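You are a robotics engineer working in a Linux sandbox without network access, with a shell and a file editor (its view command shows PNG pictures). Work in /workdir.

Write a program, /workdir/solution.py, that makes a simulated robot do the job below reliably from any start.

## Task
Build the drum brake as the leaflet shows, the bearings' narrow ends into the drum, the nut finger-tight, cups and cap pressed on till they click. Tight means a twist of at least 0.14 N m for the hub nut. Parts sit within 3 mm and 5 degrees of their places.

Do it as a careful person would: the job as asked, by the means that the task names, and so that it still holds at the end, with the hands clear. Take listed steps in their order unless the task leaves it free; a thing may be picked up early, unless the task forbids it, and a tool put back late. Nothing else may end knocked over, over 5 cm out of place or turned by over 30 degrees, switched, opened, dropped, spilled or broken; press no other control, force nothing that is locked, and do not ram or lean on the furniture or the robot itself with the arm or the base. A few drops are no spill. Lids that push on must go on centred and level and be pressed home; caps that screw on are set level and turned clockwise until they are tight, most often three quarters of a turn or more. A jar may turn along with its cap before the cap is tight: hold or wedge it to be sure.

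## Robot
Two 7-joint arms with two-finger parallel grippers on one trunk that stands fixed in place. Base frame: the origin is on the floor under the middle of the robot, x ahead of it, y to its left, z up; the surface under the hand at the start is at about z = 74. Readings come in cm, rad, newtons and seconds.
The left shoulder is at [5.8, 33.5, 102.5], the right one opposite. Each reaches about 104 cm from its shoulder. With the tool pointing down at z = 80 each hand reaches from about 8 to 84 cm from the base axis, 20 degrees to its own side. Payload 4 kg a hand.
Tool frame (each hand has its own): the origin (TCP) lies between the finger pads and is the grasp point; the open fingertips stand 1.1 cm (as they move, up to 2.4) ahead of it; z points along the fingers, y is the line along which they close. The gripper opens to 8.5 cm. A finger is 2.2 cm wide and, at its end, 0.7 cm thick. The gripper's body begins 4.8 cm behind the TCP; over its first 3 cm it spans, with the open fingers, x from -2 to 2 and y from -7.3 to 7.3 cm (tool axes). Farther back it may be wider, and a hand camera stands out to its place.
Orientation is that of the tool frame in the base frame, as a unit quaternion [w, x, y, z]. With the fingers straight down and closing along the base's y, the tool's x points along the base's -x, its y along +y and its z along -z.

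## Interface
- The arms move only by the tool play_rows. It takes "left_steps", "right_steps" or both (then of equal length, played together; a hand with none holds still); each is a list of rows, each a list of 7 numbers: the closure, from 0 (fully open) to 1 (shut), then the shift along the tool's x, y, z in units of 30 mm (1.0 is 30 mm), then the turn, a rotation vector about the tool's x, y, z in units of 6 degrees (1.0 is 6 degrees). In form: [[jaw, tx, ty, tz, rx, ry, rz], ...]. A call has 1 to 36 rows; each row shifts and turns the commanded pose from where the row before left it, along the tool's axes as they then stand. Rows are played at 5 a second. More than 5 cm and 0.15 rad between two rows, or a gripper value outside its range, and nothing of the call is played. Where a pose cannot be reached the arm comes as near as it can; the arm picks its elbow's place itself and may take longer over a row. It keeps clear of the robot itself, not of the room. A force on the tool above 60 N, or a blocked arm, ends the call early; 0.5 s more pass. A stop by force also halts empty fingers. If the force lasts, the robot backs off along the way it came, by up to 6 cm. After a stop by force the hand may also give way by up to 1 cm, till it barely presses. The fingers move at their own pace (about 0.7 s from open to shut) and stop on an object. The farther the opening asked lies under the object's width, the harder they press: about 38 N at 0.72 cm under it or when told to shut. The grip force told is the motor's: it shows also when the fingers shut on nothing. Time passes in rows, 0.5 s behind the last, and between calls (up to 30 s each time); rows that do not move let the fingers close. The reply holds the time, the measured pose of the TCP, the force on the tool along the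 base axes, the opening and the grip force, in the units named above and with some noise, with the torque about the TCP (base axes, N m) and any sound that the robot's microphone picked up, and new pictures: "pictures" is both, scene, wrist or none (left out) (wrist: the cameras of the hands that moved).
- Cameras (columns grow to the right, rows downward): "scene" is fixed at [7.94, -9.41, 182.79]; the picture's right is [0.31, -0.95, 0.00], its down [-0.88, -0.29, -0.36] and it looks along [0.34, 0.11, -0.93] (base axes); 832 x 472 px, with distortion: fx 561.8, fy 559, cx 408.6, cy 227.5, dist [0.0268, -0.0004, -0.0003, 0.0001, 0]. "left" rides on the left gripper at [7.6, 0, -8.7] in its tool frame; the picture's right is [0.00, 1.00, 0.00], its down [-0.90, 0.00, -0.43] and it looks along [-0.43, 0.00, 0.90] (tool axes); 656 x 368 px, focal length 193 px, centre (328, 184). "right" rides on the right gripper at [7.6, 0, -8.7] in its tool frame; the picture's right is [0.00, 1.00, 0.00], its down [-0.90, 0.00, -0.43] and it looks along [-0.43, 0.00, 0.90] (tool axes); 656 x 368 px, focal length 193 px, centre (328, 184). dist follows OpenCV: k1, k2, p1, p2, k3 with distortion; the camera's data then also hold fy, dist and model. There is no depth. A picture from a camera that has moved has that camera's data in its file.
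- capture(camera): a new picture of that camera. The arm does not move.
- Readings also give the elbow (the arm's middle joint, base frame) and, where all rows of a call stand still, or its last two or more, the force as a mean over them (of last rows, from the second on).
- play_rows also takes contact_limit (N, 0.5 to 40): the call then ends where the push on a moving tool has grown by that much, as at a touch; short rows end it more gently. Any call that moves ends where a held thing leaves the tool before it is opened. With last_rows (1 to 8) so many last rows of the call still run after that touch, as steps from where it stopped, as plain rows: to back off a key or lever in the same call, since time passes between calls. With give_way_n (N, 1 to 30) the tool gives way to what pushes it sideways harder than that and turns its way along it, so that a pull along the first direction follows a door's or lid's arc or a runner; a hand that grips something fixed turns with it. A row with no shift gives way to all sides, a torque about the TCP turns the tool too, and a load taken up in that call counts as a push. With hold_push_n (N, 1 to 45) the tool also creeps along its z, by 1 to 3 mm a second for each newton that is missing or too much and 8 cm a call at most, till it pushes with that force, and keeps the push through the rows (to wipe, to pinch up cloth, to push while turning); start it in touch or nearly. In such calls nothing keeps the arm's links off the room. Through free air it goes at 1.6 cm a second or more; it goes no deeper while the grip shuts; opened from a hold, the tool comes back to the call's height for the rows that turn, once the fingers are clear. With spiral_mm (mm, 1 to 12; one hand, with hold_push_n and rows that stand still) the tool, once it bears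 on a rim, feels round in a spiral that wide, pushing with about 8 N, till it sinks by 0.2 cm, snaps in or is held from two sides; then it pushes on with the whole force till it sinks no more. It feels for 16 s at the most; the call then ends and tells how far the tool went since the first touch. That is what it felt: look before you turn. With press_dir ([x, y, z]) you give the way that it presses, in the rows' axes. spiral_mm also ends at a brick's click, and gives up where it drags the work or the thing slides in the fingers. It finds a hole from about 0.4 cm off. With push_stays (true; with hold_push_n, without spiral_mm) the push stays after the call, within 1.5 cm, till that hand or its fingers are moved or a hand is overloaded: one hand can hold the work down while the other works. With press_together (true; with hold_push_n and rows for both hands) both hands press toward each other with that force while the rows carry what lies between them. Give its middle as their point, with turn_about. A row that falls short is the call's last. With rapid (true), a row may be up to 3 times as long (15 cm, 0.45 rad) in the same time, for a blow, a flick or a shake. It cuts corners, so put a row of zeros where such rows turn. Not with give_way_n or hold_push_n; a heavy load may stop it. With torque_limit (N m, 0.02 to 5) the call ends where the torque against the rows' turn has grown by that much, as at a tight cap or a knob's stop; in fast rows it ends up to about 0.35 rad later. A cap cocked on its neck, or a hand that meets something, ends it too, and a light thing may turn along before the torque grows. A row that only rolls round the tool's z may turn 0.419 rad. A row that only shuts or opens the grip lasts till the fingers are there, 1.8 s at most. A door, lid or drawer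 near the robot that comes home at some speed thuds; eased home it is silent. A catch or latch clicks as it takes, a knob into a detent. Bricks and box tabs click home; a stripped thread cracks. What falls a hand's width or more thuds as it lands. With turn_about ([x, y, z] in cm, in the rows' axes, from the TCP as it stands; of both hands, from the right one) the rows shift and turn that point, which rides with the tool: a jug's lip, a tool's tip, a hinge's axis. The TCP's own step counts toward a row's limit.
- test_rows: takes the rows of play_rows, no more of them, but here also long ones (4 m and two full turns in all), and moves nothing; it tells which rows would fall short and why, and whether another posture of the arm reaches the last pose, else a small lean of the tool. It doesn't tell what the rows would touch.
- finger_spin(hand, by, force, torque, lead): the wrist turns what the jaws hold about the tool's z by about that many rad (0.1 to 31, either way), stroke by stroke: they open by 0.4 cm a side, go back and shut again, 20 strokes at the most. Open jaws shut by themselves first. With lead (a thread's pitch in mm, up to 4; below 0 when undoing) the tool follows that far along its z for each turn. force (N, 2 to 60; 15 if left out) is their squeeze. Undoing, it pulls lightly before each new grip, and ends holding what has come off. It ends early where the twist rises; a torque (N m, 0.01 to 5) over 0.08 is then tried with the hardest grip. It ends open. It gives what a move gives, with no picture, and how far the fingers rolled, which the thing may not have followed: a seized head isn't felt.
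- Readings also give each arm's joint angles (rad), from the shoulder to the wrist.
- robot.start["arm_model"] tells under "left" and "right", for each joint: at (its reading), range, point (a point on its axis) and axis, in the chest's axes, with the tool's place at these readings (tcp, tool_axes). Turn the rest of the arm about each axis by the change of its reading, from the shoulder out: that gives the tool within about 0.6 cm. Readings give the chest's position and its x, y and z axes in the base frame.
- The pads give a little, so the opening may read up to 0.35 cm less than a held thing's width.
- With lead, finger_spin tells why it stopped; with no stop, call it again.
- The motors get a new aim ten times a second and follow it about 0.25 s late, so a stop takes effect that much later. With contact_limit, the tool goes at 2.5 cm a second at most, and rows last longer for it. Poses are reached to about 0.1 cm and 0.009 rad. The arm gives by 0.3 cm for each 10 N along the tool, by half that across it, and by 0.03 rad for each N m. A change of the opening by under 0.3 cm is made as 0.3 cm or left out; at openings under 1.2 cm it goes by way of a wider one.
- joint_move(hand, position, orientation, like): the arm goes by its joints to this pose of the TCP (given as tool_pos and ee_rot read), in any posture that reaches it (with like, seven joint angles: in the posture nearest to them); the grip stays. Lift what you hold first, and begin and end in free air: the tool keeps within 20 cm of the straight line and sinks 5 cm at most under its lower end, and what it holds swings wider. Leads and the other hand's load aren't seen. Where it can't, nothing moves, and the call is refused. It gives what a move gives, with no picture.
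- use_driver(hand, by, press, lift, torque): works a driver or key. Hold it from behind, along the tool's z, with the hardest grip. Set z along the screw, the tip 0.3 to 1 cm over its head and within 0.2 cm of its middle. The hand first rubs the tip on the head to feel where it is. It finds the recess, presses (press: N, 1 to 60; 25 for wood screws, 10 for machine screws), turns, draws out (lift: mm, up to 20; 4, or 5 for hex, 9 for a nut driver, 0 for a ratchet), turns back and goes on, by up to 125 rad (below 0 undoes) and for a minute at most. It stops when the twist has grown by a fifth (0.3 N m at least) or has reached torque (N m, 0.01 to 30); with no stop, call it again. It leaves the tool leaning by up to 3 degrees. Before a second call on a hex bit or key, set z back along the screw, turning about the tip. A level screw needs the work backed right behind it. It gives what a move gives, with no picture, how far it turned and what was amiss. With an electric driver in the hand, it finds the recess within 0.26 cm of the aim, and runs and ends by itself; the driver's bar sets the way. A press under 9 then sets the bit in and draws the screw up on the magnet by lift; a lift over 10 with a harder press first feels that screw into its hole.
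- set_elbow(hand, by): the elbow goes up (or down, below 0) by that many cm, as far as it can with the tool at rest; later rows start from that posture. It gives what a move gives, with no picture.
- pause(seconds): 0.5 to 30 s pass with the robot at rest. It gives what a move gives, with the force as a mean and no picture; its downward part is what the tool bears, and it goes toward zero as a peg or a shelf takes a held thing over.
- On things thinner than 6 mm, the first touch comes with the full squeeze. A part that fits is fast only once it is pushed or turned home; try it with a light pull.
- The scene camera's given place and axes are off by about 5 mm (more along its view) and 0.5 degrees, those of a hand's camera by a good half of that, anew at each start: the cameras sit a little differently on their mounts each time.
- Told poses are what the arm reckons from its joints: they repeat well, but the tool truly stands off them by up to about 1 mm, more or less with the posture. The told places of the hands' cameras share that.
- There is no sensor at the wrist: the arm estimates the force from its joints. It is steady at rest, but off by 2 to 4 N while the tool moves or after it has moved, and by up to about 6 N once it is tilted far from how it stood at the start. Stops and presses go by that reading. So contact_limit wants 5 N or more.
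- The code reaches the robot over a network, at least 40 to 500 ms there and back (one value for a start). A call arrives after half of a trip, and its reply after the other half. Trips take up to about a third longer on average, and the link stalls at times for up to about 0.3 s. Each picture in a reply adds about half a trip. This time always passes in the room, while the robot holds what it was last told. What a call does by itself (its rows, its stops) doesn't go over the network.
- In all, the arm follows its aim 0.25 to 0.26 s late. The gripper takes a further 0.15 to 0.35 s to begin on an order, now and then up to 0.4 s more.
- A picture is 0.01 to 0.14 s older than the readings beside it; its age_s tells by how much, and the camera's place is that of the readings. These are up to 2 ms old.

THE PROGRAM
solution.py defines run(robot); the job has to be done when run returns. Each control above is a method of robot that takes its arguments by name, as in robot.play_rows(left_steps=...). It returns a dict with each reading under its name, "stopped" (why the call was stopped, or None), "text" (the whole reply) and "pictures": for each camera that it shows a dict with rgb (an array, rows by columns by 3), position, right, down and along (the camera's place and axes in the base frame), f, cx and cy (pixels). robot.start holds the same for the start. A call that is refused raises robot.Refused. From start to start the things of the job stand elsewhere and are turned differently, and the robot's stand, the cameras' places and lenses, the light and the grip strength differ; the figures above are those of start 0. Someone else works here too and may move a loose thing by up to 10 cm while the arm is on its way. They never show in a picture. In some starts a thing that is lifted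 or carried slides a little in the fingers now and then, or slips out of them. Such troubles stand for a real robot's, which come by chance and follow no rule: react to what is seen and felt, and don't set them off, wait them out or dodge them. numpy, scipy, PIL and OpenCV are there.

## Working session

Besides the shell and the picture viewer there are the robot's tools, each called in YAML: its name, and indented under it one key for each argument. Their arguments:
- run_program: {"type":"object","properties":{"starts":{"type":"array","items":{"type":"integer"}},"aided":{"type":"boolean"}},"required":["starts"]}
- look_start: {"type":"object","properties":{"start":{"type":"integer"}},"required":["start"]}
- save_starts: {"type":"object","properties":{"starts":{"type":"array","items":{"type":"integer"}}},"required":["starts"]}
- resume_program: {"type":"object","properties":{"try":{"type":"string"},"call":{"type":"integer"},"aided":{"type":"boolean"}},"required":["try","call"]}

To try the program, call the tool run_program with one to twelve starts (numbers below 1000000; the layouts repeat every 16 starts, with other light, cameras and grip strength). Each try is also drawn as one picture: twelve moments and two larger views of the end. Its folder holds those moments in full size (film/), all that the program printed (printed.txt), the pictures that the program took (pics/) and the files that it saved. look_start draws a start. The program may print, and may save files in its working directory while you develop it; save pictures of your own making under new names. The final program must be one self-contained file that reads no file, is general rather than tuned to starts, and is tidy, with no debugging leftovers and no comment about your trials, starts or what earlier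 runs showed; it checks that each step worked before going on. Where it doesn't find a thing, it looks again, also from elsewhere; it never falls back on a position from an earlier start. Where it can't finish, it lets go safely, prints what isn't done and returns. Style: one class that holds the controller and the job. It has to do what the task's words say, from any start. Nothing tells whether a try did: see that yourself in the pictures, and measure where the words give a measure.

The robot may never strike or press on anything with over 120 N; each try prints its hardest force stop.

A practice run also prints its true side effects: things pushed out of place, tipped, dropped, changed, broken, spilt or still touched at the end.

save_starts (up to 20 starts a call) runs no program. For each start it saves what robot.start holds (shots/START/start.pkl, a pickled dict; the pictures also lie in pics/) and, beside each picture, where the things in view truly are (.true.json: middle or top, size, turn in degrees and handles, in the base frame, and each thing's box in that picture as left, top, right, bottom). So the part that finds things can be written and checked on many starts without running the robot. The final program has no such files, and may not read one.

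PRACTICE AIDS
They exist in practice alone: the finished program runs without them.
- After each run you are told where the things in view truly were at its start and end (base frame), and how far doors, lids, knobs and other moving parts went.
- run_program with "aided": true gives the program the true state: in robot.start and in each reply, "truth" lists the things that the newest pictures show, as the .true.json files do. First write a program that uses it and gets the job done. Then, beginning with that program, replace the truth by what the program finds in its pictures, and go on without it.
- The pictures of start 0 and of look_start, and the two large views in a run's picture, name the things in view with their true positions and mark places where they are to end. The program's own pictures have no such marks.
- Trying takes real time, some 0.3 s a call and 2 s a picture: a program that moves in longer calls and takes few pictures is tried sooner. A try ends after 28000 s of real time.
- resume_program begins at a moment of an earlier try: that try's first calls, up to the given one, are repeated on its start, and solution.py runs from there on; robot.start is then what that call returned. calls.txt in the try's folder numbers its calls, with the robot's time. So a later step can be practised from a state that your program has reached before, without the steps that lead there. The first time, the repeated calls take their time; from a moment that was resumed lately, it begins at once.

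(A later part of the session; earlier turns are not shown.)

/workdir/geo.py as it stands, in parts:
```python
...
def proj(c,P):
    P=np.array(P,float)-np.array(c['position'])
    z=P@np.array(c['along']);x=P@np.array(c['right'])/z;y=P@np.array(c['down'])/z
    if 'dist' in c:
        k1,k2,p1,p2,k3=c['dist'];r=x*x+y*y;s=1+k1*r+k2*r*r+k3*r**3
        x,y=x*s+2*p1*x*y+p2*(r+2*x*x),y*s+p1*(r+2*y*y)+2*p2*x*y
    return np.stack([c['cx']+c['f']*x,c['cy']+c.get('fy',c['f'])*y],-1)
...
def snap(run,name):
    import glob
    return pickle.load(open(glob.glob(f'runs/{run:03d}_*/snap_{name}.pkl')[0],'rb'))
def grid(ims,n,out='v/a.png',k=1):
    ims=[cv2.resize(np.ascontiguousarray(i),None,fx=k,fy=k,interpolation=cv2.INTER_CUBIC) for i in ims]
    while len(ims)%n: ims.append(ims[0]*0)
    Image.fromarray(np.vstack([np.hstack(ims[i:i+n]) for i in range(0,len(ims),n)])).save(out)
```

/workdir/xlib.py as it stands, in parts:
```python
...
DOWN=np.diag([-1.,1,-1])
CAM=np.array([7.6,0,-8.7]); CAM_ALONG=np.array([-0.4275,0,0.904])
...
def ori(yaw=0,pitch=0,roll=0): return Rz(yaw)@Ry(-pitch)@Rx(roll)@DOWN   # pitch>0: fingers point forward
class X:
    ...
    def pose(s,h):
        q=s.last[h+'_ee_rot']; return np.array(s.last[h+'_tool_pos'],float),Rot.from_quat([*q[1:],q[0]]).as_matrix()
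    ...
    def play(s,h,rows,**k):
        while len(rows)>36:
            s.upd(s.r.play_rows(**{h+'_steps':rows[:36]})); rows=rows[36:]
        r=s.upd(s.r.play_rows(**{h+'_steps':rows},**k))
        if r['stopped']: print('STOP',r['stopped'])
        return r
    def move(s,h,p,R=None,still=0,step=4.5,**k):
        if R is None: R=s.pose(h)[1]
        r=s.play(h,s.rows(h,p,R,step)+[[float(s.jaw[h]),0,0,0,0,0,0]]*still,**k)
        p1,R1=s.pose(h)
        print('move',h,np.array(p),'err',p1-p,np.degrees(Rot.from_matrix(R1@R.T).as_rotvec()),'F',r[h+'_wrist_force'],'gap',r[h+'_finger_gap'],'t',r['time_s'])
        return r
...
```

View /workdir/v/a.png

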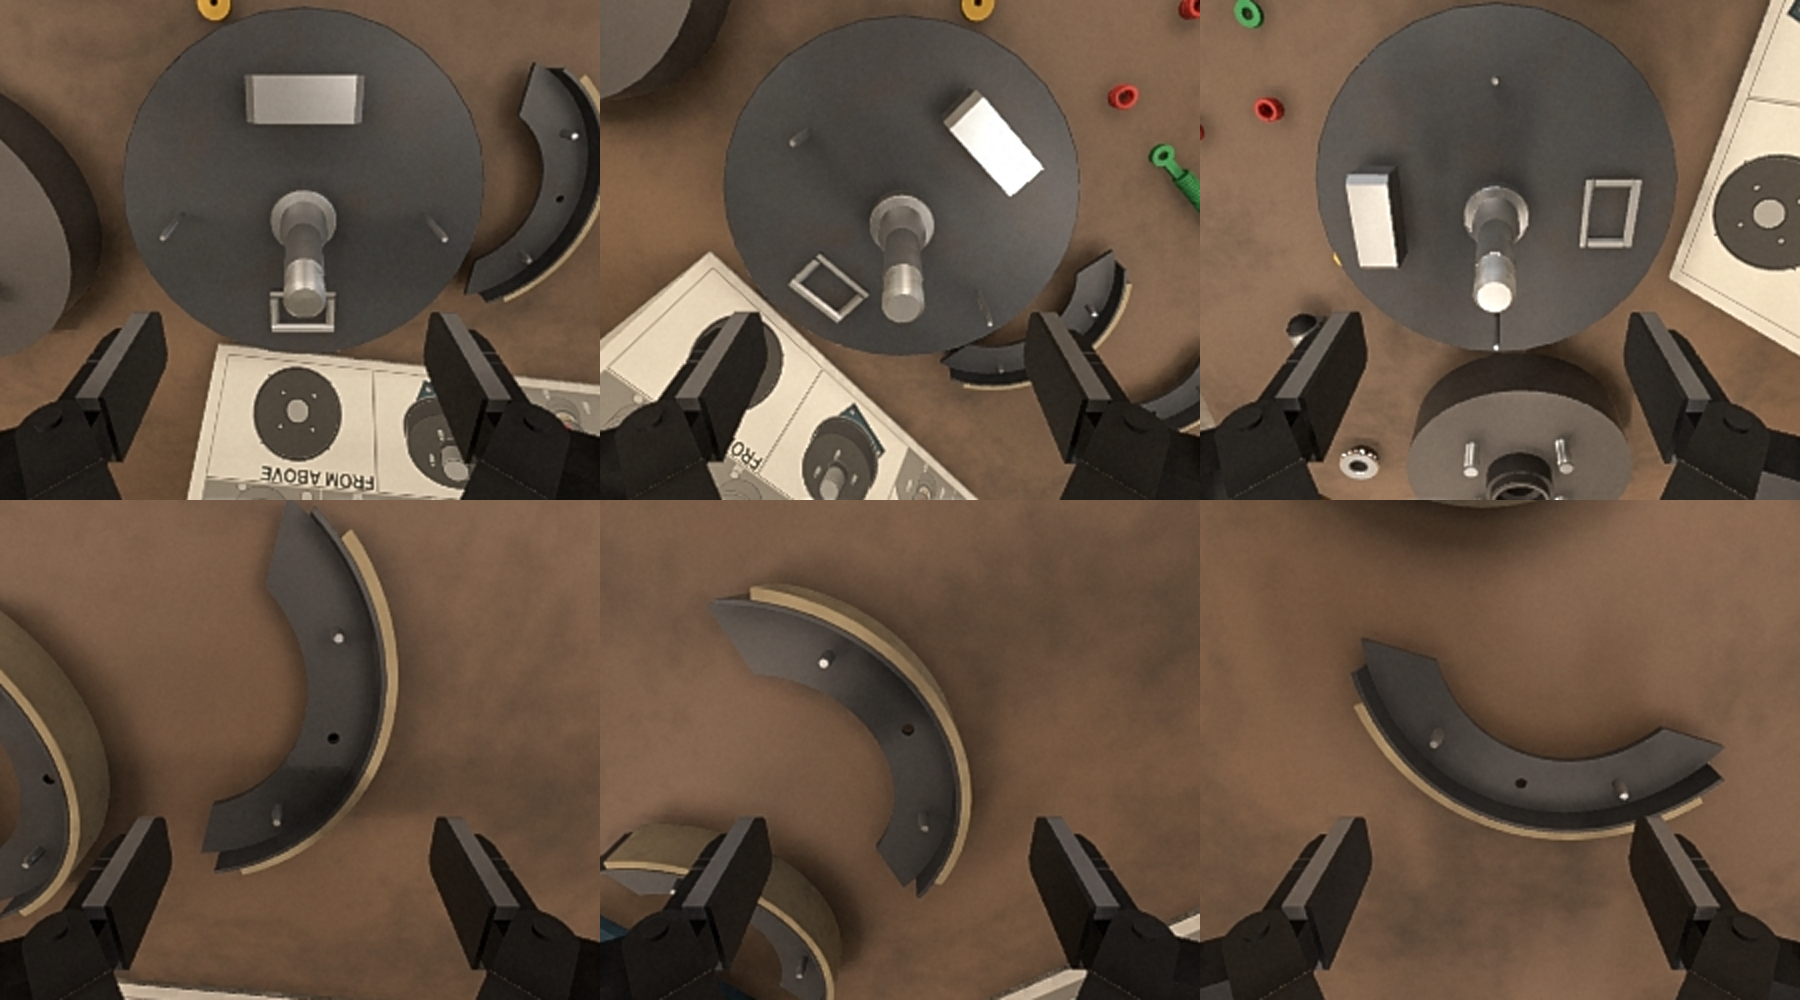

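View /workdir/v/b.png

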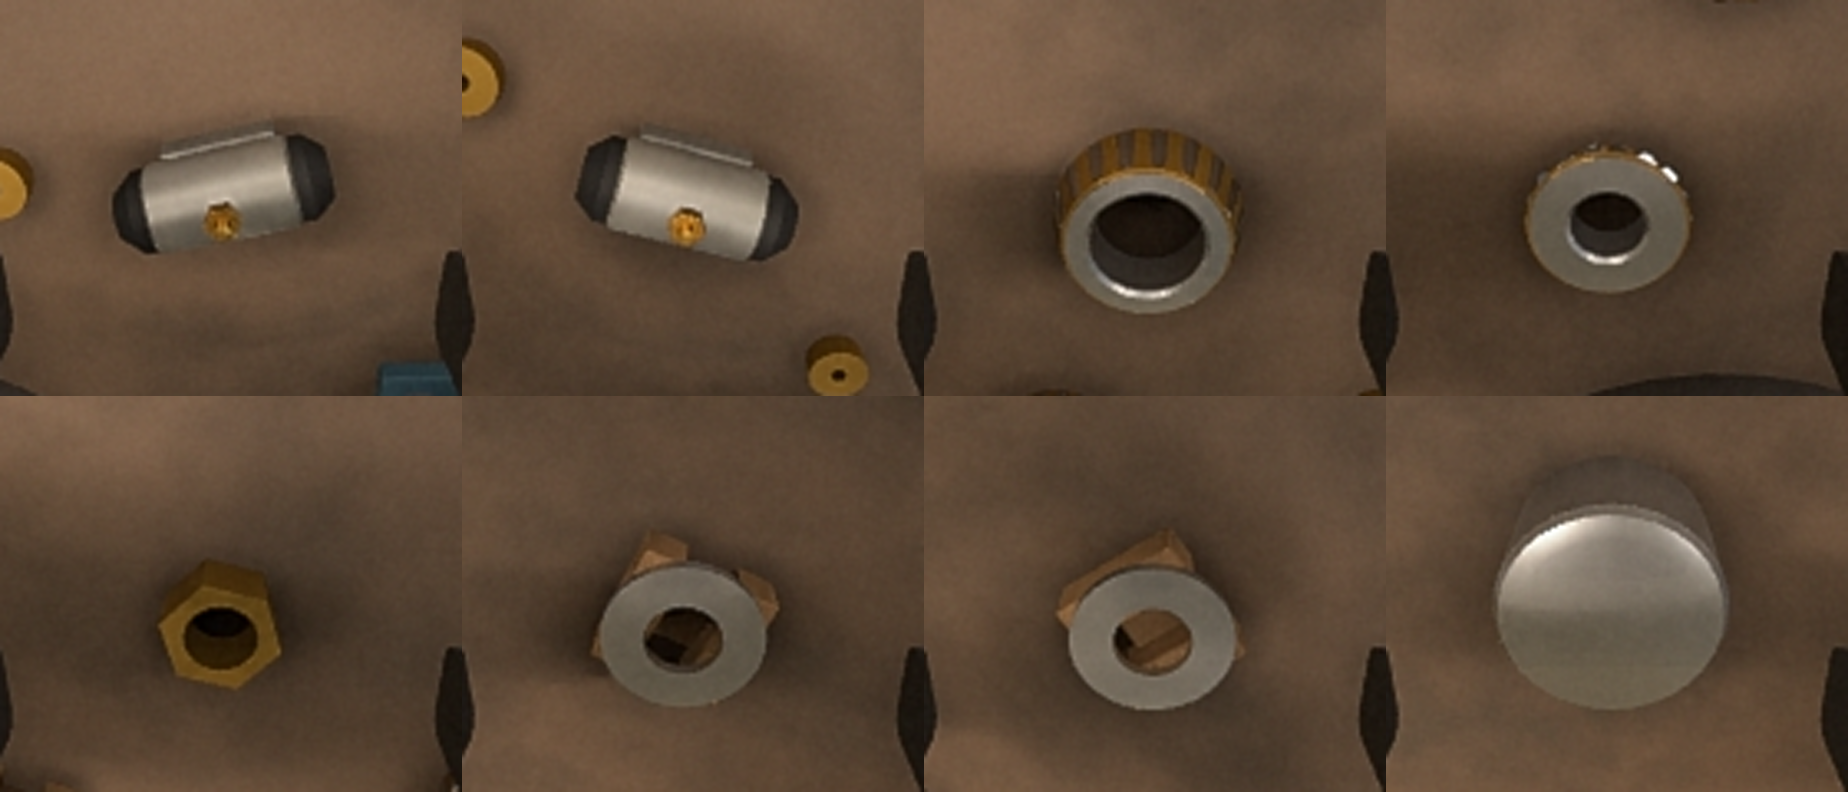

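View /workdir/v/c.png

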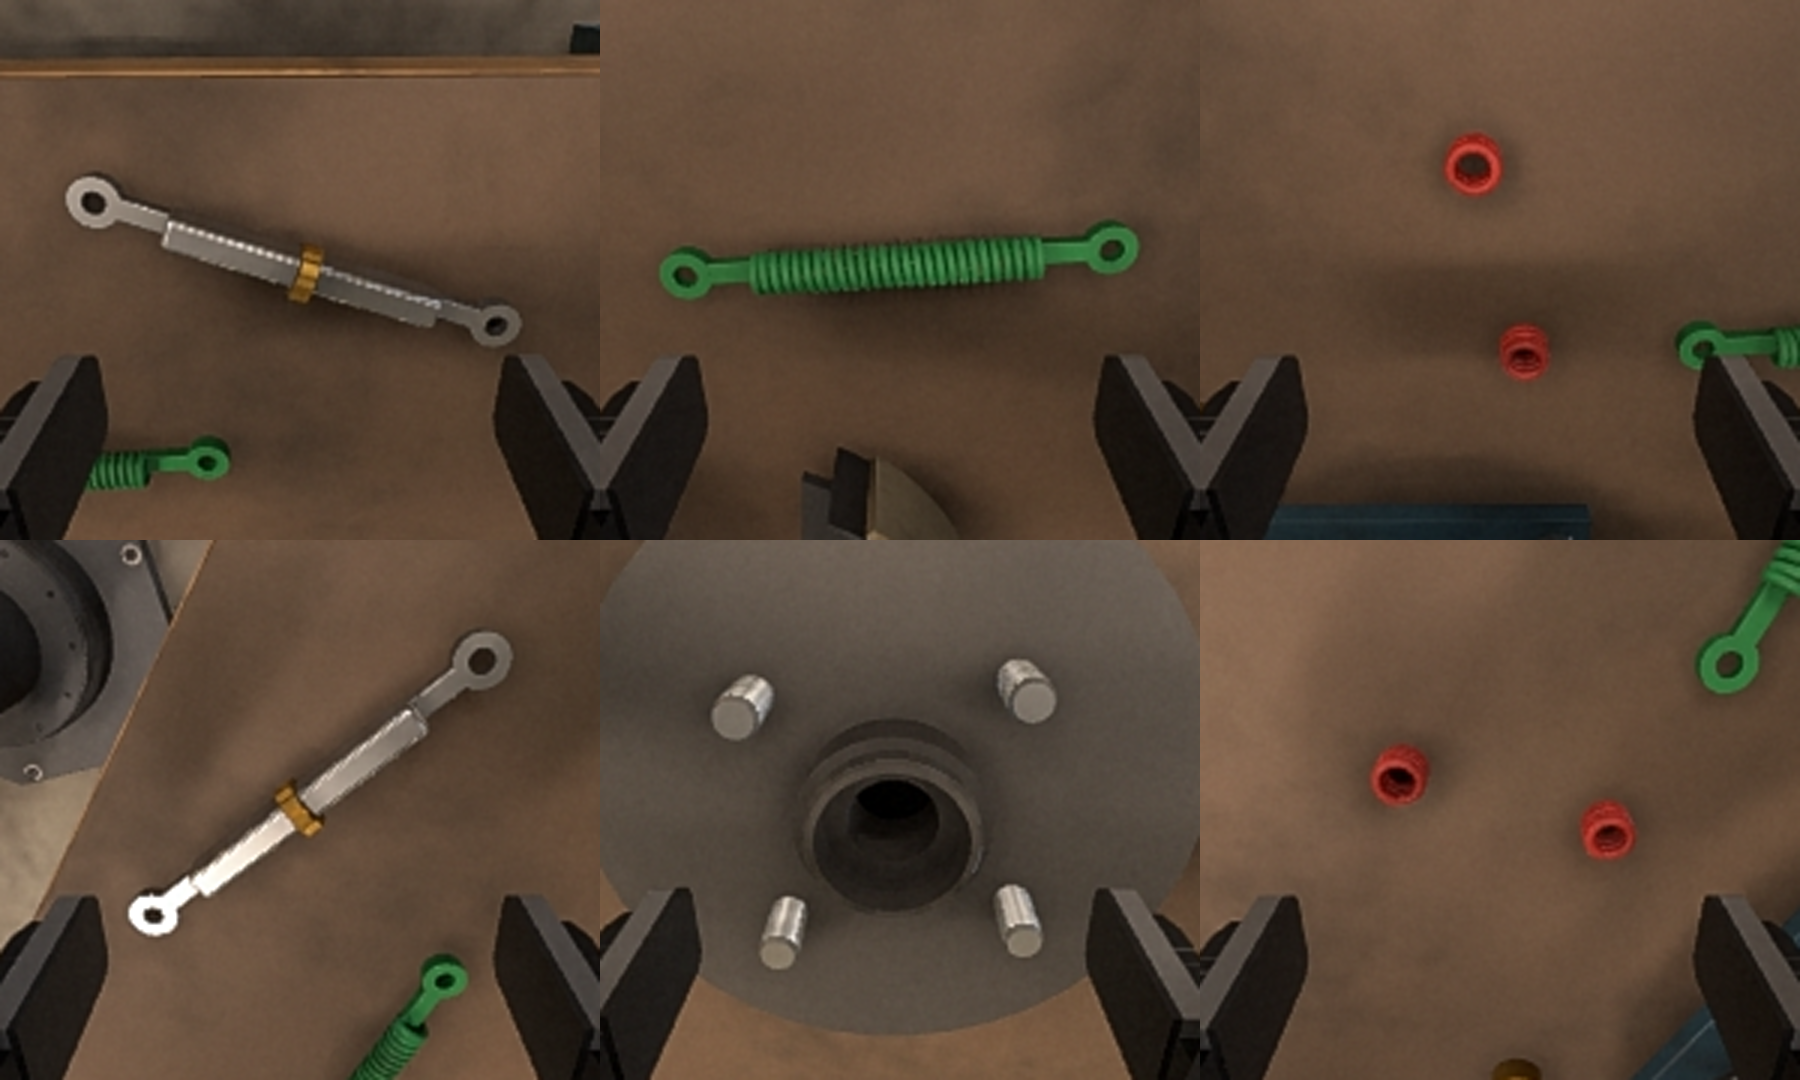

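```bash
cd /workdir; cat > t1.py <<'E'
from geo import *
from scipy.spatial.transform import Rotation as Rot
ims=[]
R_={}
for s in range(16):
    d=pickle.load(open(f'shots/{s}/start.pkl','rb'))
    for h in('left','right'):
        q=d[h+'_ee_rot'];R=Rot.from_quat([*q[1:],q[0]]).as_matrix();c=d['pictures'][h]
        if s<4: print(s,h,R.T@(c['position']-d[h+'_tool_pos']),R.T@c['along'],R.T@c['right'],d[h+'_finger_gap'])
    if s<6: ims.append(d['pictures']['left']['rgb'][200:,40:620])
    T={}
    for c in ['scene','left','right']:
        for t in json.load(open(f'shots/{s}/pics/000_{c}.true.json'))['things']:
            T[(t['name'],tuple(t['centre']))]=t
    for t in T.values(): R_.setdefault(t['name'],[]).append([*t['centre'],*t['size'],t['yaw'],t['tilt']])
for k,v in R_.items(): v=np.array(v);print(k,len(v),v.min(0),v.max(0))
grid([np.clip(255*(i/255.)**.6,0,255).astype('uint8') for i in ims],2,k=1.5)
E
python3 t1.py
```

```text
0 left [ 7.725 -0.09  -8.751] [-0.426  0.     0.905] [-0.001  1.    -0.   ] 8.51
0 right [ 7.637 -0.035 -8.645] [-0.428 -0.     0.904] [-0.001  1.     0.   ] 8.51
1 left [ 7.608 -0.055 -8.705] [-0.43   0.001  0.903] [-0.     1.    -0.001] 8.52
1 right [ 7.63 -0.01 -8.63] [-0.43   0.002  0.903] [ 0.001  1.    -0.002] 8.52
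2 left [ 7.75   0.013 -8.73 ] [-0.431 -0.002  0.902] [0.    1.    0.002] 8.51
2 right [ 7.62  -0.003 -8.61 ] [-0.431 -0.001  0.902] [0.001 1.    0.001] 8.51
3 left [ 7.6   -0.085 -8.74 ] [-0.431  0.001  0.902] [-0.     1.    -0.001] 8.52
3 right [ 7.63   0.005 -8.66 ] [-0.431  0.001  0.902] [-0.     1.    -0.001] 8.52
wheel cylinder 16 [  30.6  -19.8   75.8    5.3    2.3    3.6 -128.     0. ] [ 42.4  -6.1  75.8   5.3   2.3   3.6 -58.    0. ]
lined shoe 32 [50.7 15.6 75.5  6.1 15.6  3.  59.   0. ] [ 68.4  35.   75.5   6.1  15.6   3.  121.    0. ]
hold-down spring 32 [  29.9   -5.6   74.5    1.4    1.3    1.1 -130.     0. ] [ 46.5  19.   74.5   1.4   1.3   1.1 -55.    0. ]
adjuster strut 16 [  31.3   18.6   74.8   12.8    1.6    1.6 -109.     0. ] [ 45.4  36.7  74.8  12.8   1.6   1.6 -63.    0. ]
return spring 16 [  33.1   16.    74.6   12.8    1.4    1.2 -125.     0. ] [ 52.   35.6  74.6  12.8   1.4   1.2 -56.    0. ]
large bearing 16 [  31.8  -29.8   74.7    4.6    4.6    1.5 -104.     0. ] [ 44.4 -11.9  74.7   4.6   4.6   1.5 -60.    0. ]
hub drum 16 [  49.9  -23.2   77.3   19.3   19.3    6.7 -114.     0. ] [ 62.2 -16.7  77.3  19.3  19.3   6.7 -77.    0. ]
small bearing 16 [  31.3  -30.    74.6    4.     4.     1.3 -117.     0. ] [ 40.8 -19.2  74.6   4.    4.    1.3 -74.    0. ]
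thrust washer 16 [  39.9  -44.    75.3    3.6    3.4    0.3 -123.     0. ] [ 56.2 -32.9  75.3   3.6   3.4   0.3 -52.    0. ]
spring cup 32 [  29.8  -15.6   74.4    1.8    1.8    0.8 -127.     0. ] [ 47.8  10.1  74.4   1.8   1.8   0.8 -54.    0. ]
hub nut 16 [  31.5  -41.    74.6    2.4    2.8    1.3 -128.     0. ] [ 45.7 -31.6  74.6   2.4   2.8   1.3 -64.    0. ]
grease cap 16 [  51.   -42.5   75.9    5.5    5.5    3.8 -123.     0. ] [ 67.8 -36.4  75.9   5.5   5.5   3.8 -56.    0. ]
washer rest 9 [  40.1  -39.3   74.6    3.2    3.     1.2 -123.     0. ] [ 50.7 -32.9  74.6   3.2   3.    1.2 -52.    0. ]
```

View /workdir/v/a.png

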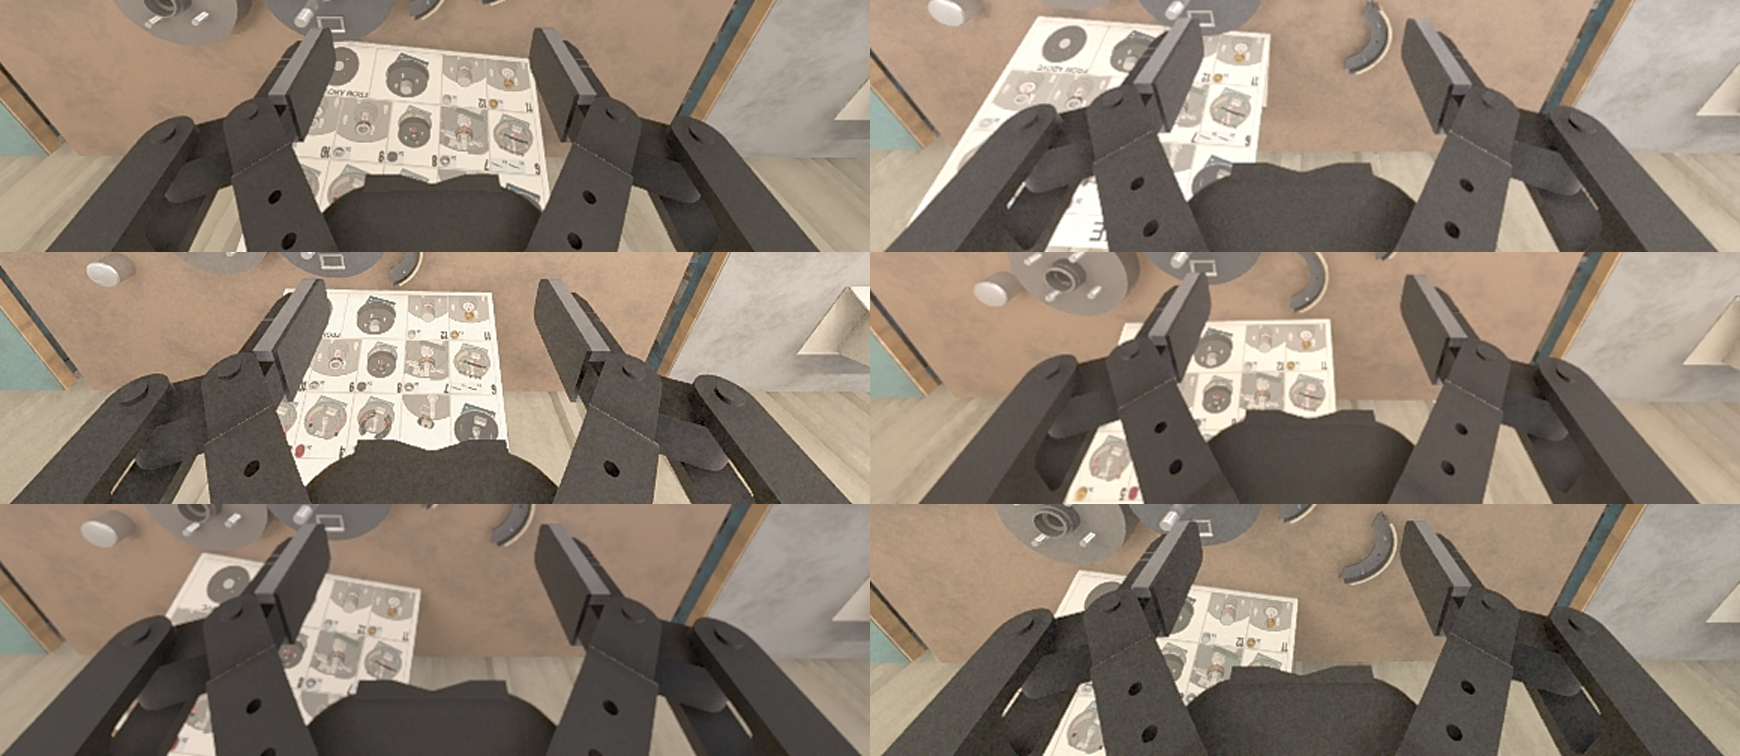

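```bash
cd /workdir; cat > t1.py <<'E'
from geo import *
import glob
from scipy.spatial.transform import Rotation as Rot
L=[pickle.load(open(f,'rb')) for f in glob.glob('runs/002*/snap*')]
L.sort(key=lambda d:d['state']['time_s'])
for s in L[::2]:
    d=s['state'];h=s['hand']
    q=d[h+'_ee_rot'];R=Rot.from_quat([*q[1:],q[0]]).as_matrix();c=s['cam']
    print(s['name'],h,R.T@(c['position']-d[h+'_tool_pos']),R.T@c['along'],R.T@c['right'],c['age_s'],d[h+'_joint angles'],d.get(h+" joints allow a turn about the tool's z of"))
E
python3 t1.py
```

```text
leaf_0_38 left [ 7.663 -0.107 -8.715] [-0.428 -0.     0.904] [-0.001  1.    -0.   ] 0.05 [-0.3, 1.009, -0.862, 0.853, 0.785, 1.08, 2.941] [0.175, -6.283]
leaf_0_22 left [ 7.672 -0.081 -8.753] [-0.427 -0.     0.904] [0.001 1.    0.001] 0.019 [-0.037, 0.986, -0.805, 0.873, 0.843, 1.087, 2.667] [0.349, -6.283]
leaf_0_6 left [ 7.666 -0.06  -8.764] [-0.428 -0.001  0.904] [0.    1.    0.001] 0.037 [0.295, 1.068, -0.723, 0.62, 0.855, 1.213, 2.539] [0.524, -5.934]
leaf_1_14 left [ 7.671 -0.076 -8.766] [-0.427 -0.     0.904] [-0.001  1.    -0.   ] 0.043 [0.049, 0.967, -0.752, 1.15, 0.96, 0.916, 2.346] [0.698, -6.283]
leaf_1_30 left [ 7.663 -0.076 -8.749] [-0.427 -0.002  0.904] [0.001 1.    0.003] 0.028 [-0.276, 0.958, -0.838, 1.232, 0.935, 0.85, 2.594] [0.524, -6.283]
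leaf_2_38 left [ 7.643 -0.076 -8.762] [-0.427 -0.003  0.904] [-0.001  1.     0.002] 0.03 [-0.449, 0.97, -0.787, 1.429, 0.991, 0.654, 2.611] [0.524, -6.283]
leaf_2_22 left [ 7.723 -0.048 -8.745] [-0.426 -0.001  0.905] [-0.002  1.     0.001] 0.042 [-0.122, 0.932, -0.703, 1.449, 1.058, 0.679, 2.265] [0.873, -6.283]
shoe_-45 left [ 7.63  -0.104 -8.74 ] [-0.428 -0.001  0.904] [0.001 1.    0.001] 0.048 [-0.581, 1.004, -1.131, 1.709, 1.007, 1.127, 3.056] [0.175, -6.283]
shoe_45 left [ 7.746  0.02  -8.755] [-0.429  0.     0.903] [-0.001  1.    -0.001] 0.037 [-0.646, 1.421, -1.676, 1.707, 1.412, 1.655, 1.279] [1.745, -6.283]
strut_0 left [ 7.747 -0.061 -8.744] [-0.427  0.     0.904] [ 0.  1. -0.] 0.03 [-0.654, 1.344, -1.672, 2.363, 1.337, 1.477, 1.438] [1.745, -6.283]
ret_0 left [ 7.73  -0.01  -8.729] [-0.429 -0.001  0.903] [-0.001  1.     0.001] 0.026 [-0.405, 1.363, -1.604, 2.051, 1.365, 1.506, 1.497] [1.571, -6.283]
hd_0 left [ 7.683 -0.002 -8.746] [-0.427 -0.002  0.904] [-0.001  1.     0.002] 0.028 [-0.082, 1.349, -1.562, 1.932, 1.367, 1.491, 1.3] [1.745, -6.283]
plate_0 right [ 7.637 -0.027 -8.665] [-0.428  0.001  0.904] [ 0.     1.    -0.001] 0.025 [0.239, 1.012, -1.038, 1.07, 0.826, 1.45, 2.037] [5.934, -1.047]
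plate_90 right [ 7.635 -0.012 -8.661] [-0.429  0.003  0.903] [ 0.001  1.    -0.003] 0.051 [0.218, 1.407, -1.906, 1.075, 1.583, 1.944, 3.065] [6.109, 0.0]
plate_-90 right [ 7.62  0.01 -8.68] [-0.431 -0.003  0.902] [-0.001  1.     0.003] 0.031 [0.183, 1.168, -1.41, 1.072, 1.143, 1.63, 0.333] [4.363, -2.793]
drum_60 right [ 7.654 -0.01  -8.659] [-0.43   0.003  0.903] [ 0.     1.    -0.003] 0.04 [-0.382, 1.412, -1.74, 1.524, 1.417, 1.747, 3.018] [6.283, 0.0]
cyl_30 right [ 7.657 -0.035 -8.681] [-0.427  0.     0.904] [-0.001  1.    -0.001] 0.028 [-0.141, 1.356, -1.607, 1.93, 1.354, 1.532, 1.878] [6.283, -1.222]
lb_30 right [ 7.667 -0.009 -8.684] [-0.427  0.001  0.904] [-0.001  1.    -0.001] 0.044 [-0.454, 1.375, -1.623, 2.316, 1.391, 1.475, 1.806] [6.283, -1.222]
sb_30 right [ 7.658  0.003 -8.677] [-0.428 -0.     0.904] [-0.001  1.    -0.   ] 0.035 [-0.555, 1.391, -1.611, 2.114, 1.393, 1.517, 2.105] [6.283, -0.873]
nut_30 right [ 7.652 -0.006 -8.66 ] [-0.428  0.001  0.904] [-0.001  1.    -0.001] 0.038 [-0.794, 1.4, -1.651, 2.337, 1.393, 1.51, 2.119] [6.283, -1.047]
wash_30 right [ 7.666 -0.01  -8.656] [-0.428  0.001  0.904] [-0.001  1.    -0.002] 0.048 [-0.935, 1.436, -1.635, 2.119, 1.422, 1.557, 2.48] [6.283, -0.524]
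cap_30 right [ 7.662  0.01  -8.67 ] [-0.427 -0.     0.904] [-0.001  1.    -0.   ] 0.049 [-0.862, 1.407, -1.639, 1.723, 1.401, 1.609, 2.793] [6.283, -0.175]
```

```bash
cd /workdir
cat > ex2.py <<'E'
def run(robot):
    x=X(robot)
    x.move('right',[35,-35,110],ori())
    P=np.array([54,2.7,79.])
    def views(h,sg,nm,P,L):
        for i,(yaw,pitch,roll,d) in enumerate(L):
            R=ori(sg*yaw,pitch,roll)
            p=np.array(P)-R@(CAM+CAM_ALONG*d)
            if nm=='plate': p[2]=max(p[2],91)
            else:
                x.move(h,x.pose(h)[0]+[0,0,6]); x.move(h,p+[0,0,6],R)
            x.move(h,p,R,still=2); x.snap(h,f'{nm}_{h[0]}{i}')
    L=[(0,0,0,22),(0,-25,0,24),(0,25,0,27),(-35,0,0,22),(45,0,0,22),(45,20,15,27),(90,0,0,22),(90,-25,0,24),(90,15,0,26),(135,0,0,22),(180,0,0,22),(180,-20,0,24),(90,0,-20,30),(0,0,0,35)]
    views('left',1,'plate',P,L)
    x.move('left',[45,30,100],ori())
    views('left',1,'shoe',[52,31.3,75],[(0,-25,0,18),(0,30,0,19),(70,25,0,19),(70,0,0,16),(140,0,0,16),(180,0,0,16),(230,10,0,17),(110,-20,0,18)])
    views('left',1,'strut',[35,24,74.5],[(90,0,0,15),(180,30,0,18),(180,0,0,15),(90,20,0,17),(0,-25,0,16),(0,30,0,18)])
    views('left',1,'hd',[40,4,74.5],[(0,-25,0,20),(0,30,0,17),(0,0,0,14.5),(90,0,0,14.5),(90,20,0,16)])
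    x.move('left',[38,15,90],ori())
    Z=[0.,0,0,0,0,0,0]
    print('small moves')
    def st(rows,**k):
        r=x.play('left',rows,**k); print(np.array(rows).sum(0)[1:]*3,r['left_tool_pos'],r['left_ee_rot'],r['left_wrist_force'],r['time_s'])
    for i in range(3): st([Z])
    for ax in (1,2,3):
        for d in (.02,.02,.02,.02,.05,.05,-.05,-.05,-.02,-.02,-.02,.1,-.1,.3,-.3):
            r=list(Z); r[ax]=d/3; st([r])
    for d in (1,1,1,-1,-1,-1): st([[0,0,0,d/3/5,0,0,0]]*5)
    for d in (1,1,1,-1,-1,-1): st([[0,0,0,d/3,0,0,0]],contact_limit=6)
    for j in (.1,.2,.3,.4,.5,.6,.7,.8,.85,.9,1,.9,.8,.7,.5,0):
        r=x.play('left',[[j,0,0,0,0,0,0]]); print('jaw',j,r['left_finger_gap'],r['left_grip_force'],r['time_s'])
        if j in(.3,.6,.85,1): x.snap('left',f'jaw_{j}')
    x.move('left',[35,40,110],ori())
    x.move('right',[50,0,105],ori())
    views('right',-1,'plate',P,L)
    views('right',-1,'drum',[55.9,-21.2,79],[(0,-25,0,18),(0,25,0,22),(0,0,0,17),(70,0,0,17),(70,20,0,19),(140,0,0,17),(200,20,0,20),(100,0,0,24)])
    for nm,p in (('cyl',[39.5,-11,76]),('lb',[36.5,-23.5,75]),('nut',[38,-35,75]),('cap',[52.3,-41.2,77])):
        views('right',-1,nm,p,[(0,-25,0,16.5),(0,30,0,16),(80,0,0,15.5),(80,25,0,16),(170,0,0,15.5)])
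    x.move('right',[40,-30,100],ori(-60))
E
cat xlib.py ex2.py > solution.py; sed -i "s/^        print('move'/        if np.abs(p1-p).max()>.3 or Rot.from_matrix(R1@R.T).magnitude()>.02: print('move'/" xlib.py solution.py
```

```text
(no output)
```

run_program:
  starts: [0]
  aided: true

```text
start 0: the program ran to its end; ended at 409 s after 330 calls; force stops 0; side effects: none; picture: runs/003_start0/film.png
truly, at the start (base frame, cm): wheel cylinder middle [39.5, -9.4, 75.8], turned -76.0 degrees; lined shoe middle [54.0, 18.6, 75.5], turned 86.0 degrees; hold-down spring middle [39.8, 8.1, 74.5], turned -81.0 degrees; lined shoe middle [51.7, 31.3, 75.5], turned 73.0 degrees; hold-down spring middle [34.3, 6.8, 74.5], turned -65.0 degrees; adjuster strut middle [32.0, 27.8, 74.8], turned -109.0 degrees; return spring middle [39.4, 19.0, 74.6], turned -86.0 degrees; large bearing middle [33.4, -22.0, 74.7], turned -86.0 degrees; hub drum middle [55.9, -21.2, 77.3], turned -87.0 degrees; small bearing middle [40.6, -24.5, 74.6], turned -88.0 degrees; thrust washer middle [41.4, -38.0, 75.3], turned -117.0 degrees; spring cup middle [43.0, -2.0, 74.4], turned -60.0 degrees; spring cup middle [39.9, -15.6, 74.4], turned -88.0 degrees; hub nut middle [34.8, -32.0, 74.6], turned -75.0 degrees; grease cap middle [52.3, -41.2, 75.9], turned -101.0 degrees; washer rest middle [41.4, -38.0, 74.6], turned -117.0 degrees
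truly, at the end (base frame, cm): wheel cylinder middle [39.5, -9.4, 75.8], turned -76.0 degrees; lined shoe middle [54.0, 18.6, 75.5], turned 86.0 degrees; hold-down spring middle [39.8, 8.1, 74.5], turned -81.0 degrees; lined shoe middle [51.7, 31.3, 75.5], turned 73.0 degrees; hold-down spring middle [34.3, 6.8, 74.5], turned -65.0 degrees; adjuster strut middle [32.0, 27.8, 74.8], turned -109.0 degrees; return spring middle [36.4, 27.7, 74.6], turned -86.0 degrees; large bearing middle [33.4, -22.0, 74.7], turned -86.0 degrees; hub drum middle [55.9, -21.2, 77.3], turned -87.0 degrees; small bearing middle [40.6, -24.5, 74.6], turned -88.0 degrees; thrust washer middle [41.4, -38.0, 75.3], turned -117.0 degrees; spring cup middle [43.0, -2.0, 74.4], turned -60.0 degrees; spring cup middle [39.9, -15.6, 74.4], turned -88.0 degrees; hub nut middle [34.8, -32.0, 74.6], turned -75.0 degrees; grease cap middle [52.3, -41.2, 75.9], turned -101.0 degrees; washer rest middle [41.4, -38.0, 74.6], turned -117.0 degrees
0.5] 175.4
[ 0.   0.  -0.1  0.   0.   0. ] [38.13, 15.0, 89.83] [0.0, 0.001, 1.0, 0.0] [-0.1, 0.8, 0.2] 176.2
[0.  0.  0.3 0.  0.  0. ] [38.1, 14.99, 89.6] [0.0, 0.001, 1.0, 0.0] [1.7, -1.3, 0.9] 177.0
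[ 0.   0.  -0.3  0.   0.   0. ] [38.12, 14.97, 89.86] [0.001, 0.001, 1.0, 0.0] [0.1, 0.4, -0.3] 177.8
[0. 0. 1. 0. 0. 0.] [38.06, 14.96, 88.87] [0.0, 0.001, 1.0, 0.0] [-0.1, -1.0, 0.2] 179.4
[0. 0. 1. 0. 0. 0.] [38.03, 15.0, 87.89] [0.0, 0.002, 1.0, 0.0] [0.2, -0.4, 0.4] 181.0
[0. 0. 1. 0. 0. 0.] [38.08, 14.95, 86.83] [0.0, 0.001, 1.0, 0.0] [-0.1, -1.0, -0.1] 182.6
[ 0.  0. -1.  0.  0.  0.] [38.04, 15.0, 87.89] [0.0, 0.001, 1.0, 0.0] [2.1, -2.0, -0.1] 184.2
[ 0.  0. -1.  0.  0.  0.] [38.12, 15.02, 88.89] [0.001, 0.001, 1.0, 0.0] [0.6, -2.5, 0.4] 185.8
[ 0.  0. -1.  0.  0.  0.] [38.09, 14.98, 89.89] [0.0, 0.001, 1.0, 0.0] [2.4, -1.2, -0.9] 187.4
[0. 0. 1. 0. 0. 0.] [38.01, 14.99, 88.82] [0.0, 0.002, 1.0, 0.0] [0.8, -0.6, 0.6] 188.4
[0. 0. 1. 0. 0. 0.] [38.03, 14.98, 87.89] [0.0, 0.001, 1.0, 0.0] [0.4, -2.1, 0.8] 189.4
[0. 0. 1. 0. 0. 0.] [38.08, 14.97, 86.87] [0.0, 0.001, 1.0, 0.0] [0.8, 0.1, 2.7] 190.4
[ 0.  0. -1.  0.  0.  0.] [38.09, 14.99, 87.92] [0.0, 0.001, 1.0, 0.0] [-0.7, 0.2, 1.6] 191.6
[ 0.  0. -1.  0.  0.  0.] [38.1, 15.04, 88.95] [0.001, 0.001, 1.0, 0.0] [0.5, -0.2, 0.3] 192.6
[ 0.  0. -1.  0.  0.  0.] [38.05, 14.95, 89.9] [0.0, 0.001, 1.0, 0.0] [2.0, 0.0, -1.4] 193.6
jaw 0.1 7.63 0.0 195.0
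jaw 0.2 6.84 0.2 196.2
jaw 0.3 5.92 0.0 197.4
jaw 0.4 5.13 0.1 198.8
jaw 0.5 4.25 0.0 200.0
jaw 0.6 3.43 0.1 201.2
jaw 0.7 2.53 0.0 202.6
jaw 0.8 1.72 0.0 203.8
jaw 0.85 1.23 0.0 204.8
jaw 0.9 0.84 0.0 206.3
jaw 1 0.0 30.6 207.5
jaw 0.9 0.79 0.0 208.8
jaw 0.8 1.67 0.0 210.1
jaw 0.7 2.6 0.0 211.3
jaw 0.5 4.29 0.1 212.5
jaw 0 8.51 0.0 213.9
move right [57.082  2.7   91.903] err [-0.812 -0.02  -0.143] [ 0.199 -3.796 -0.161] F [-0.5, -1.3, 1.2] gap 8.51 t 225.2
move right [60.3    7.925 96.309] err [-1.8   -1.105 -0.919] [  0.418  -6.448 -18.27 ] F [0.8, -1.2, 0.2] gap 8.51 t 253.1
move right [ 34.276 -23.5    86.372] err [ 0.764 -0.02   0.018] [ 0.059  8.099 -0.222] F [1.0, -1.5, -0.1] gap 8.51 t 334.2
move right [ 34.276 -23.5    80.372] err [ 0.804 -0.01   6.028] [ 0.059  8.099 -0.222] F [1.1, -1.5, -0.1] gap 8.51 t 335.1
move right [ 35.776 -35.     86.372] err [0.944 0.    0.008] [ 0.03   8.683 -0.111] F [1.1, -0.7, -0.2] gap 8.51 t 361.3
move right [ 35.776 -35.     80.372] err [ 1.054 -0.06   5.928] [ 0.059  8.796 -0.222] F [1.5, 0.0, -0.4] gap 8.51 t 362.1
```

```bash
cd /workdir; head -40 runs/003_start0/printed.txt | sed 's/  */ /g; s/ 0\. 0\. 0\. *\]/]/'
```

```text
move left [31.132 24. 87.01 ] err [ 1.718 -0.01 -0.26 ] [-0.03 13.205 0.111] F [3.3, -0.5, 0.9] gap 8.51 t 110.9
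move left [31.132 24. 81.01 ] err [1.678 0. 5.54 ] [ 0.051 12.865 0.252] F [1.8, -2.1, 0.3] gap 8.51 t 112.1
move left [40. 5.401 78.908] err [0.53 0.009 0.832] [-0.081 -1.864 0. ] F [2.2, 1.7, 18.4] gap 8.65 t 131.8
move left [40.53 5.41 85.74] err [-0.42 -0.01 -0.9 ] [ 0.248 1.864 -0.321] F [1.1, -1.7, -0.4] gap 8.51 t 132.9
small moves
[0. 0. 0.] [38.1, 15.0, 89.89] [0.0, 0.001, 1.0, 0.0] [0.5, -0.1, -1.4] 139.7
[0. 0. 0.] [38.1, 15.0, 89.89] [0.0, 0.001, 1.0, 0.0] [0.4, 0.0, -1.2] 140.5
[0. 0. 0.] [38.1, 15.0, 89.89] [0.0, 0.001, 1.0, 0.0] [0.5, -0.3, -1.2] 141.3
[0.02 0. 0.] [38.1, 15.0, 89.89] [0.0, 0.001, 1.0, 0.0] [0.4, -0.1, -1.5] 142.1
[0.02 0. 0.] [38.1, 15.0, 89.89] [0.0, 0.001, 1.0, 0.0] [0.3, -0.1, -1.3] 142.9
[0.02 0. 0.] [37.99, 14.96, 89.9] [0.0, 0.001, 1.0, 0.0] [0.7, -0.3, -1.2] 143.7
[0.02 0. 0.] [38.0, 14.96, 89.91] [0.0, 0.001, 1.0, 0.0] [0.7, -0.2, -1.1] 144.5
[0.05 0. 0.] [38.0, 14.96, 89.9] [0.0, 0.001, 1.0, 0.0] [0.8, -0.4, -1.3] 145.3
[0.05 0. 0.] [37.91, 14.94, 89.9] [0.0, 0.001, 1.0, 0.0] [0.2, 0.8, -0.7] 146.1
[-0.05 0. 0.] [38.02, 14.97, 89.92] [0.0, 0.001, 1.0, 0.0] [2.8, -0.3, -0.1] 146.9
[-0.05 0. 0.] [38.01, 14.96, 89.91] [0.0, 0.001, 1.0, 0.0] [2.6, -0.2, -0.1] 147.7
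[-0.02 0. 0.] [38.01, 14.96, 89.92] [0.0, 0.001, 1.0, 0.0] [2.7, -0.2, -0.2] 148.5
[-0.02 0. 0.] [38.01, 14.96, 89.92] [0.0, 0.001, 1.0, 0.0] [2.6, -0.1, -0.2] 149.3
[-0.02 0. 0.] [38.1, 14.99, 89.9] [0.0, 0.001, 1.0, 0.0] [2.1, -0.2, 0.8] 150.1
[0.1 0. 0.] [38.01, 14.96, 89.9] [0.0, 0.001, 1.0, 0.0] [2.0, -0.4, 0.1] 150.9
[-0.1 0. 0.] [38.11, 15.0, 89.91] [0.0, 0.001, 1.0, 0.0] [1.9, -0.9, 0.3] 151.8
[0.3 0. 0.] [37.79, 14.99, 89.92] [0.0, 0.001, 1.0, 0.0] [2.0, 0.0, 0.6] 152.6
[-0.3 0. 0.] [38.04, 14.98, 89.89] [0.0, 0.001, 1.0, 0.0] [1.3, -1.1, 1.9] 153.4
[0. 0.02 0.] [38.04, 14.98, 89.9] [0.0, 0.001, 1.0, 0.0] [1.1, -0.9, 1.9] 154.2
[0. 0.02 0.] [38.04, 14.97, 89.9] [0.0, 0.001, 1.0, 0.0] [1.2, -1.0, 1.8] 155.0
[0. 0.02 0.] [38.09, 15.08, 89.91] [0.0, 0.001, 1.0, 0.0] [-0.2, -1.1, 2.3] 155.8
[0. 0.02 0.] [38.09, 15.02, 89.92] [0.0, 0.001, 1.0, 0.0] [-0.1, -1.3, 2.7] 156.6
[0. 0.05 0.] [38.05, 15.11, 89.92] [0.0, 0.001, 1.0, 0.0] [0.0, -1.0, 2.4] 157.4
[0. 0.05 0.] [38.06, 15.1, 89.92] [0.0, 0.001, 1.0, 0.0] [-0.1, -0.7, 2.3] 158.2
[ 0. -0.05 0.] [38.05, 15.1, 89.92] [0.0, 0.001, 1.0, 0.0] [0.0, -0.9, 2.3] 159.0
[ 0. -0.05 0.] [38.05, 15.1, 89.92] [0.0, 0.001, 1.0, 0.0] [0.0, -0.8, 2.3] 159.8
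[ 0. -0.02 0.] [38.08, 15.02, 89.92] [0.0, 0.001, 1.0, 0.0] [0.7, -1.5, 1.5] 160.8
[ 0. -0.02 0.] [38.07, 15.03, 89.92] [0.0, 0.001, 1.0, 0.0] [0.9, -1.5, 1.4] 161.6
[ 0. -0.02 0.] [38.07, 15.03, 89.92] [0.0, 0.001, 1.0, 0.0] [1.0, -1.3, 1.3] 162.4
[0. 0.1 0.] [38.06, 15.11, 89.92] [0.0, 0.001, 1.0, 0.0] [1.6, -0.8, 0.6] 163.2
[ 0. -0.1 0.] [38.07, 15.02, 89.92] [0.0, 0.001, 1.0, 0.0] [1.7, -1.1, -0.3] 164.1
[0. 0.3 0.] [38.07, 15.34, 89.91] [0.0, 0.001, 1.0, 0.0] [1.1, -1.9, 2.0] 164.9
[ 0. -0.3 0.] [38.13, 15.0, 89.94] [0.0, 0.001, 1.0, 0.0] [1.8, 0.1, -0.3] 165.7
[0. 0. 0.02] [38.12, 15.01, 89.93] [0.0, 0.001, 1.0, 0.0] [1.7, -0.1, -0.4] 166.5
[0. 0. 0.02] [38.11, 15.0, 89.81] [0.0, 0.001, 1.0, 0.0] [0.8, -0.5, -0.1] 167.3
```

```bash
cd /workdir; cat >> geo.py <<'E'
def gam(i,g=.7): return np.clip(255*(i/255.)**g,0,255).astype('uint8')
def crop(c,P,w,h=None):
    h=h or w;u,v=np.round(proj(c,P)).astype(int)
    return cv2.getRectSubPix(c['rgb'],(w,h),(u-.5,v-.5))
E
python3 -c "
from geo import *
L=[('plate_l2',[54,2.7,81]),('plate_l8',[54,2.7,81]),('shoe_l2',[52,31.3,75]),('shoe_l1',[52,31.3,75]),('drum_r1',[55.9,-21.2,79]),('drum_r0',[55.9,-21.2,79])]
grid([gam(crop(snap(3,n)['cam'],P,170,140)) for n,P in L],3,k=3.6)
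L=[('cyl_r1',[39.5,-9.4,76]),('cyl_r3',[39.5,-9.4,76]),('lb_r3',[33.4,-22,75]),('lb_r3',[40.6,-24.5,75]),('nut_r3',[34.8,-32,75]),('nut_r3',[41.4,-38,75]),('cap_r3',[52.3,-41.2,76]),('strut_l1',[32,27.8,74.5]),('hd_l1',[43,-2,74.5]),('hd_l1',[34.3,6.8,74.5])]
grid([gam(crop(snap(3,n)['cam'],P,90,90)) for n,P in L],5,'v/b.png',k=4)
"
```

```text
(no output)
```

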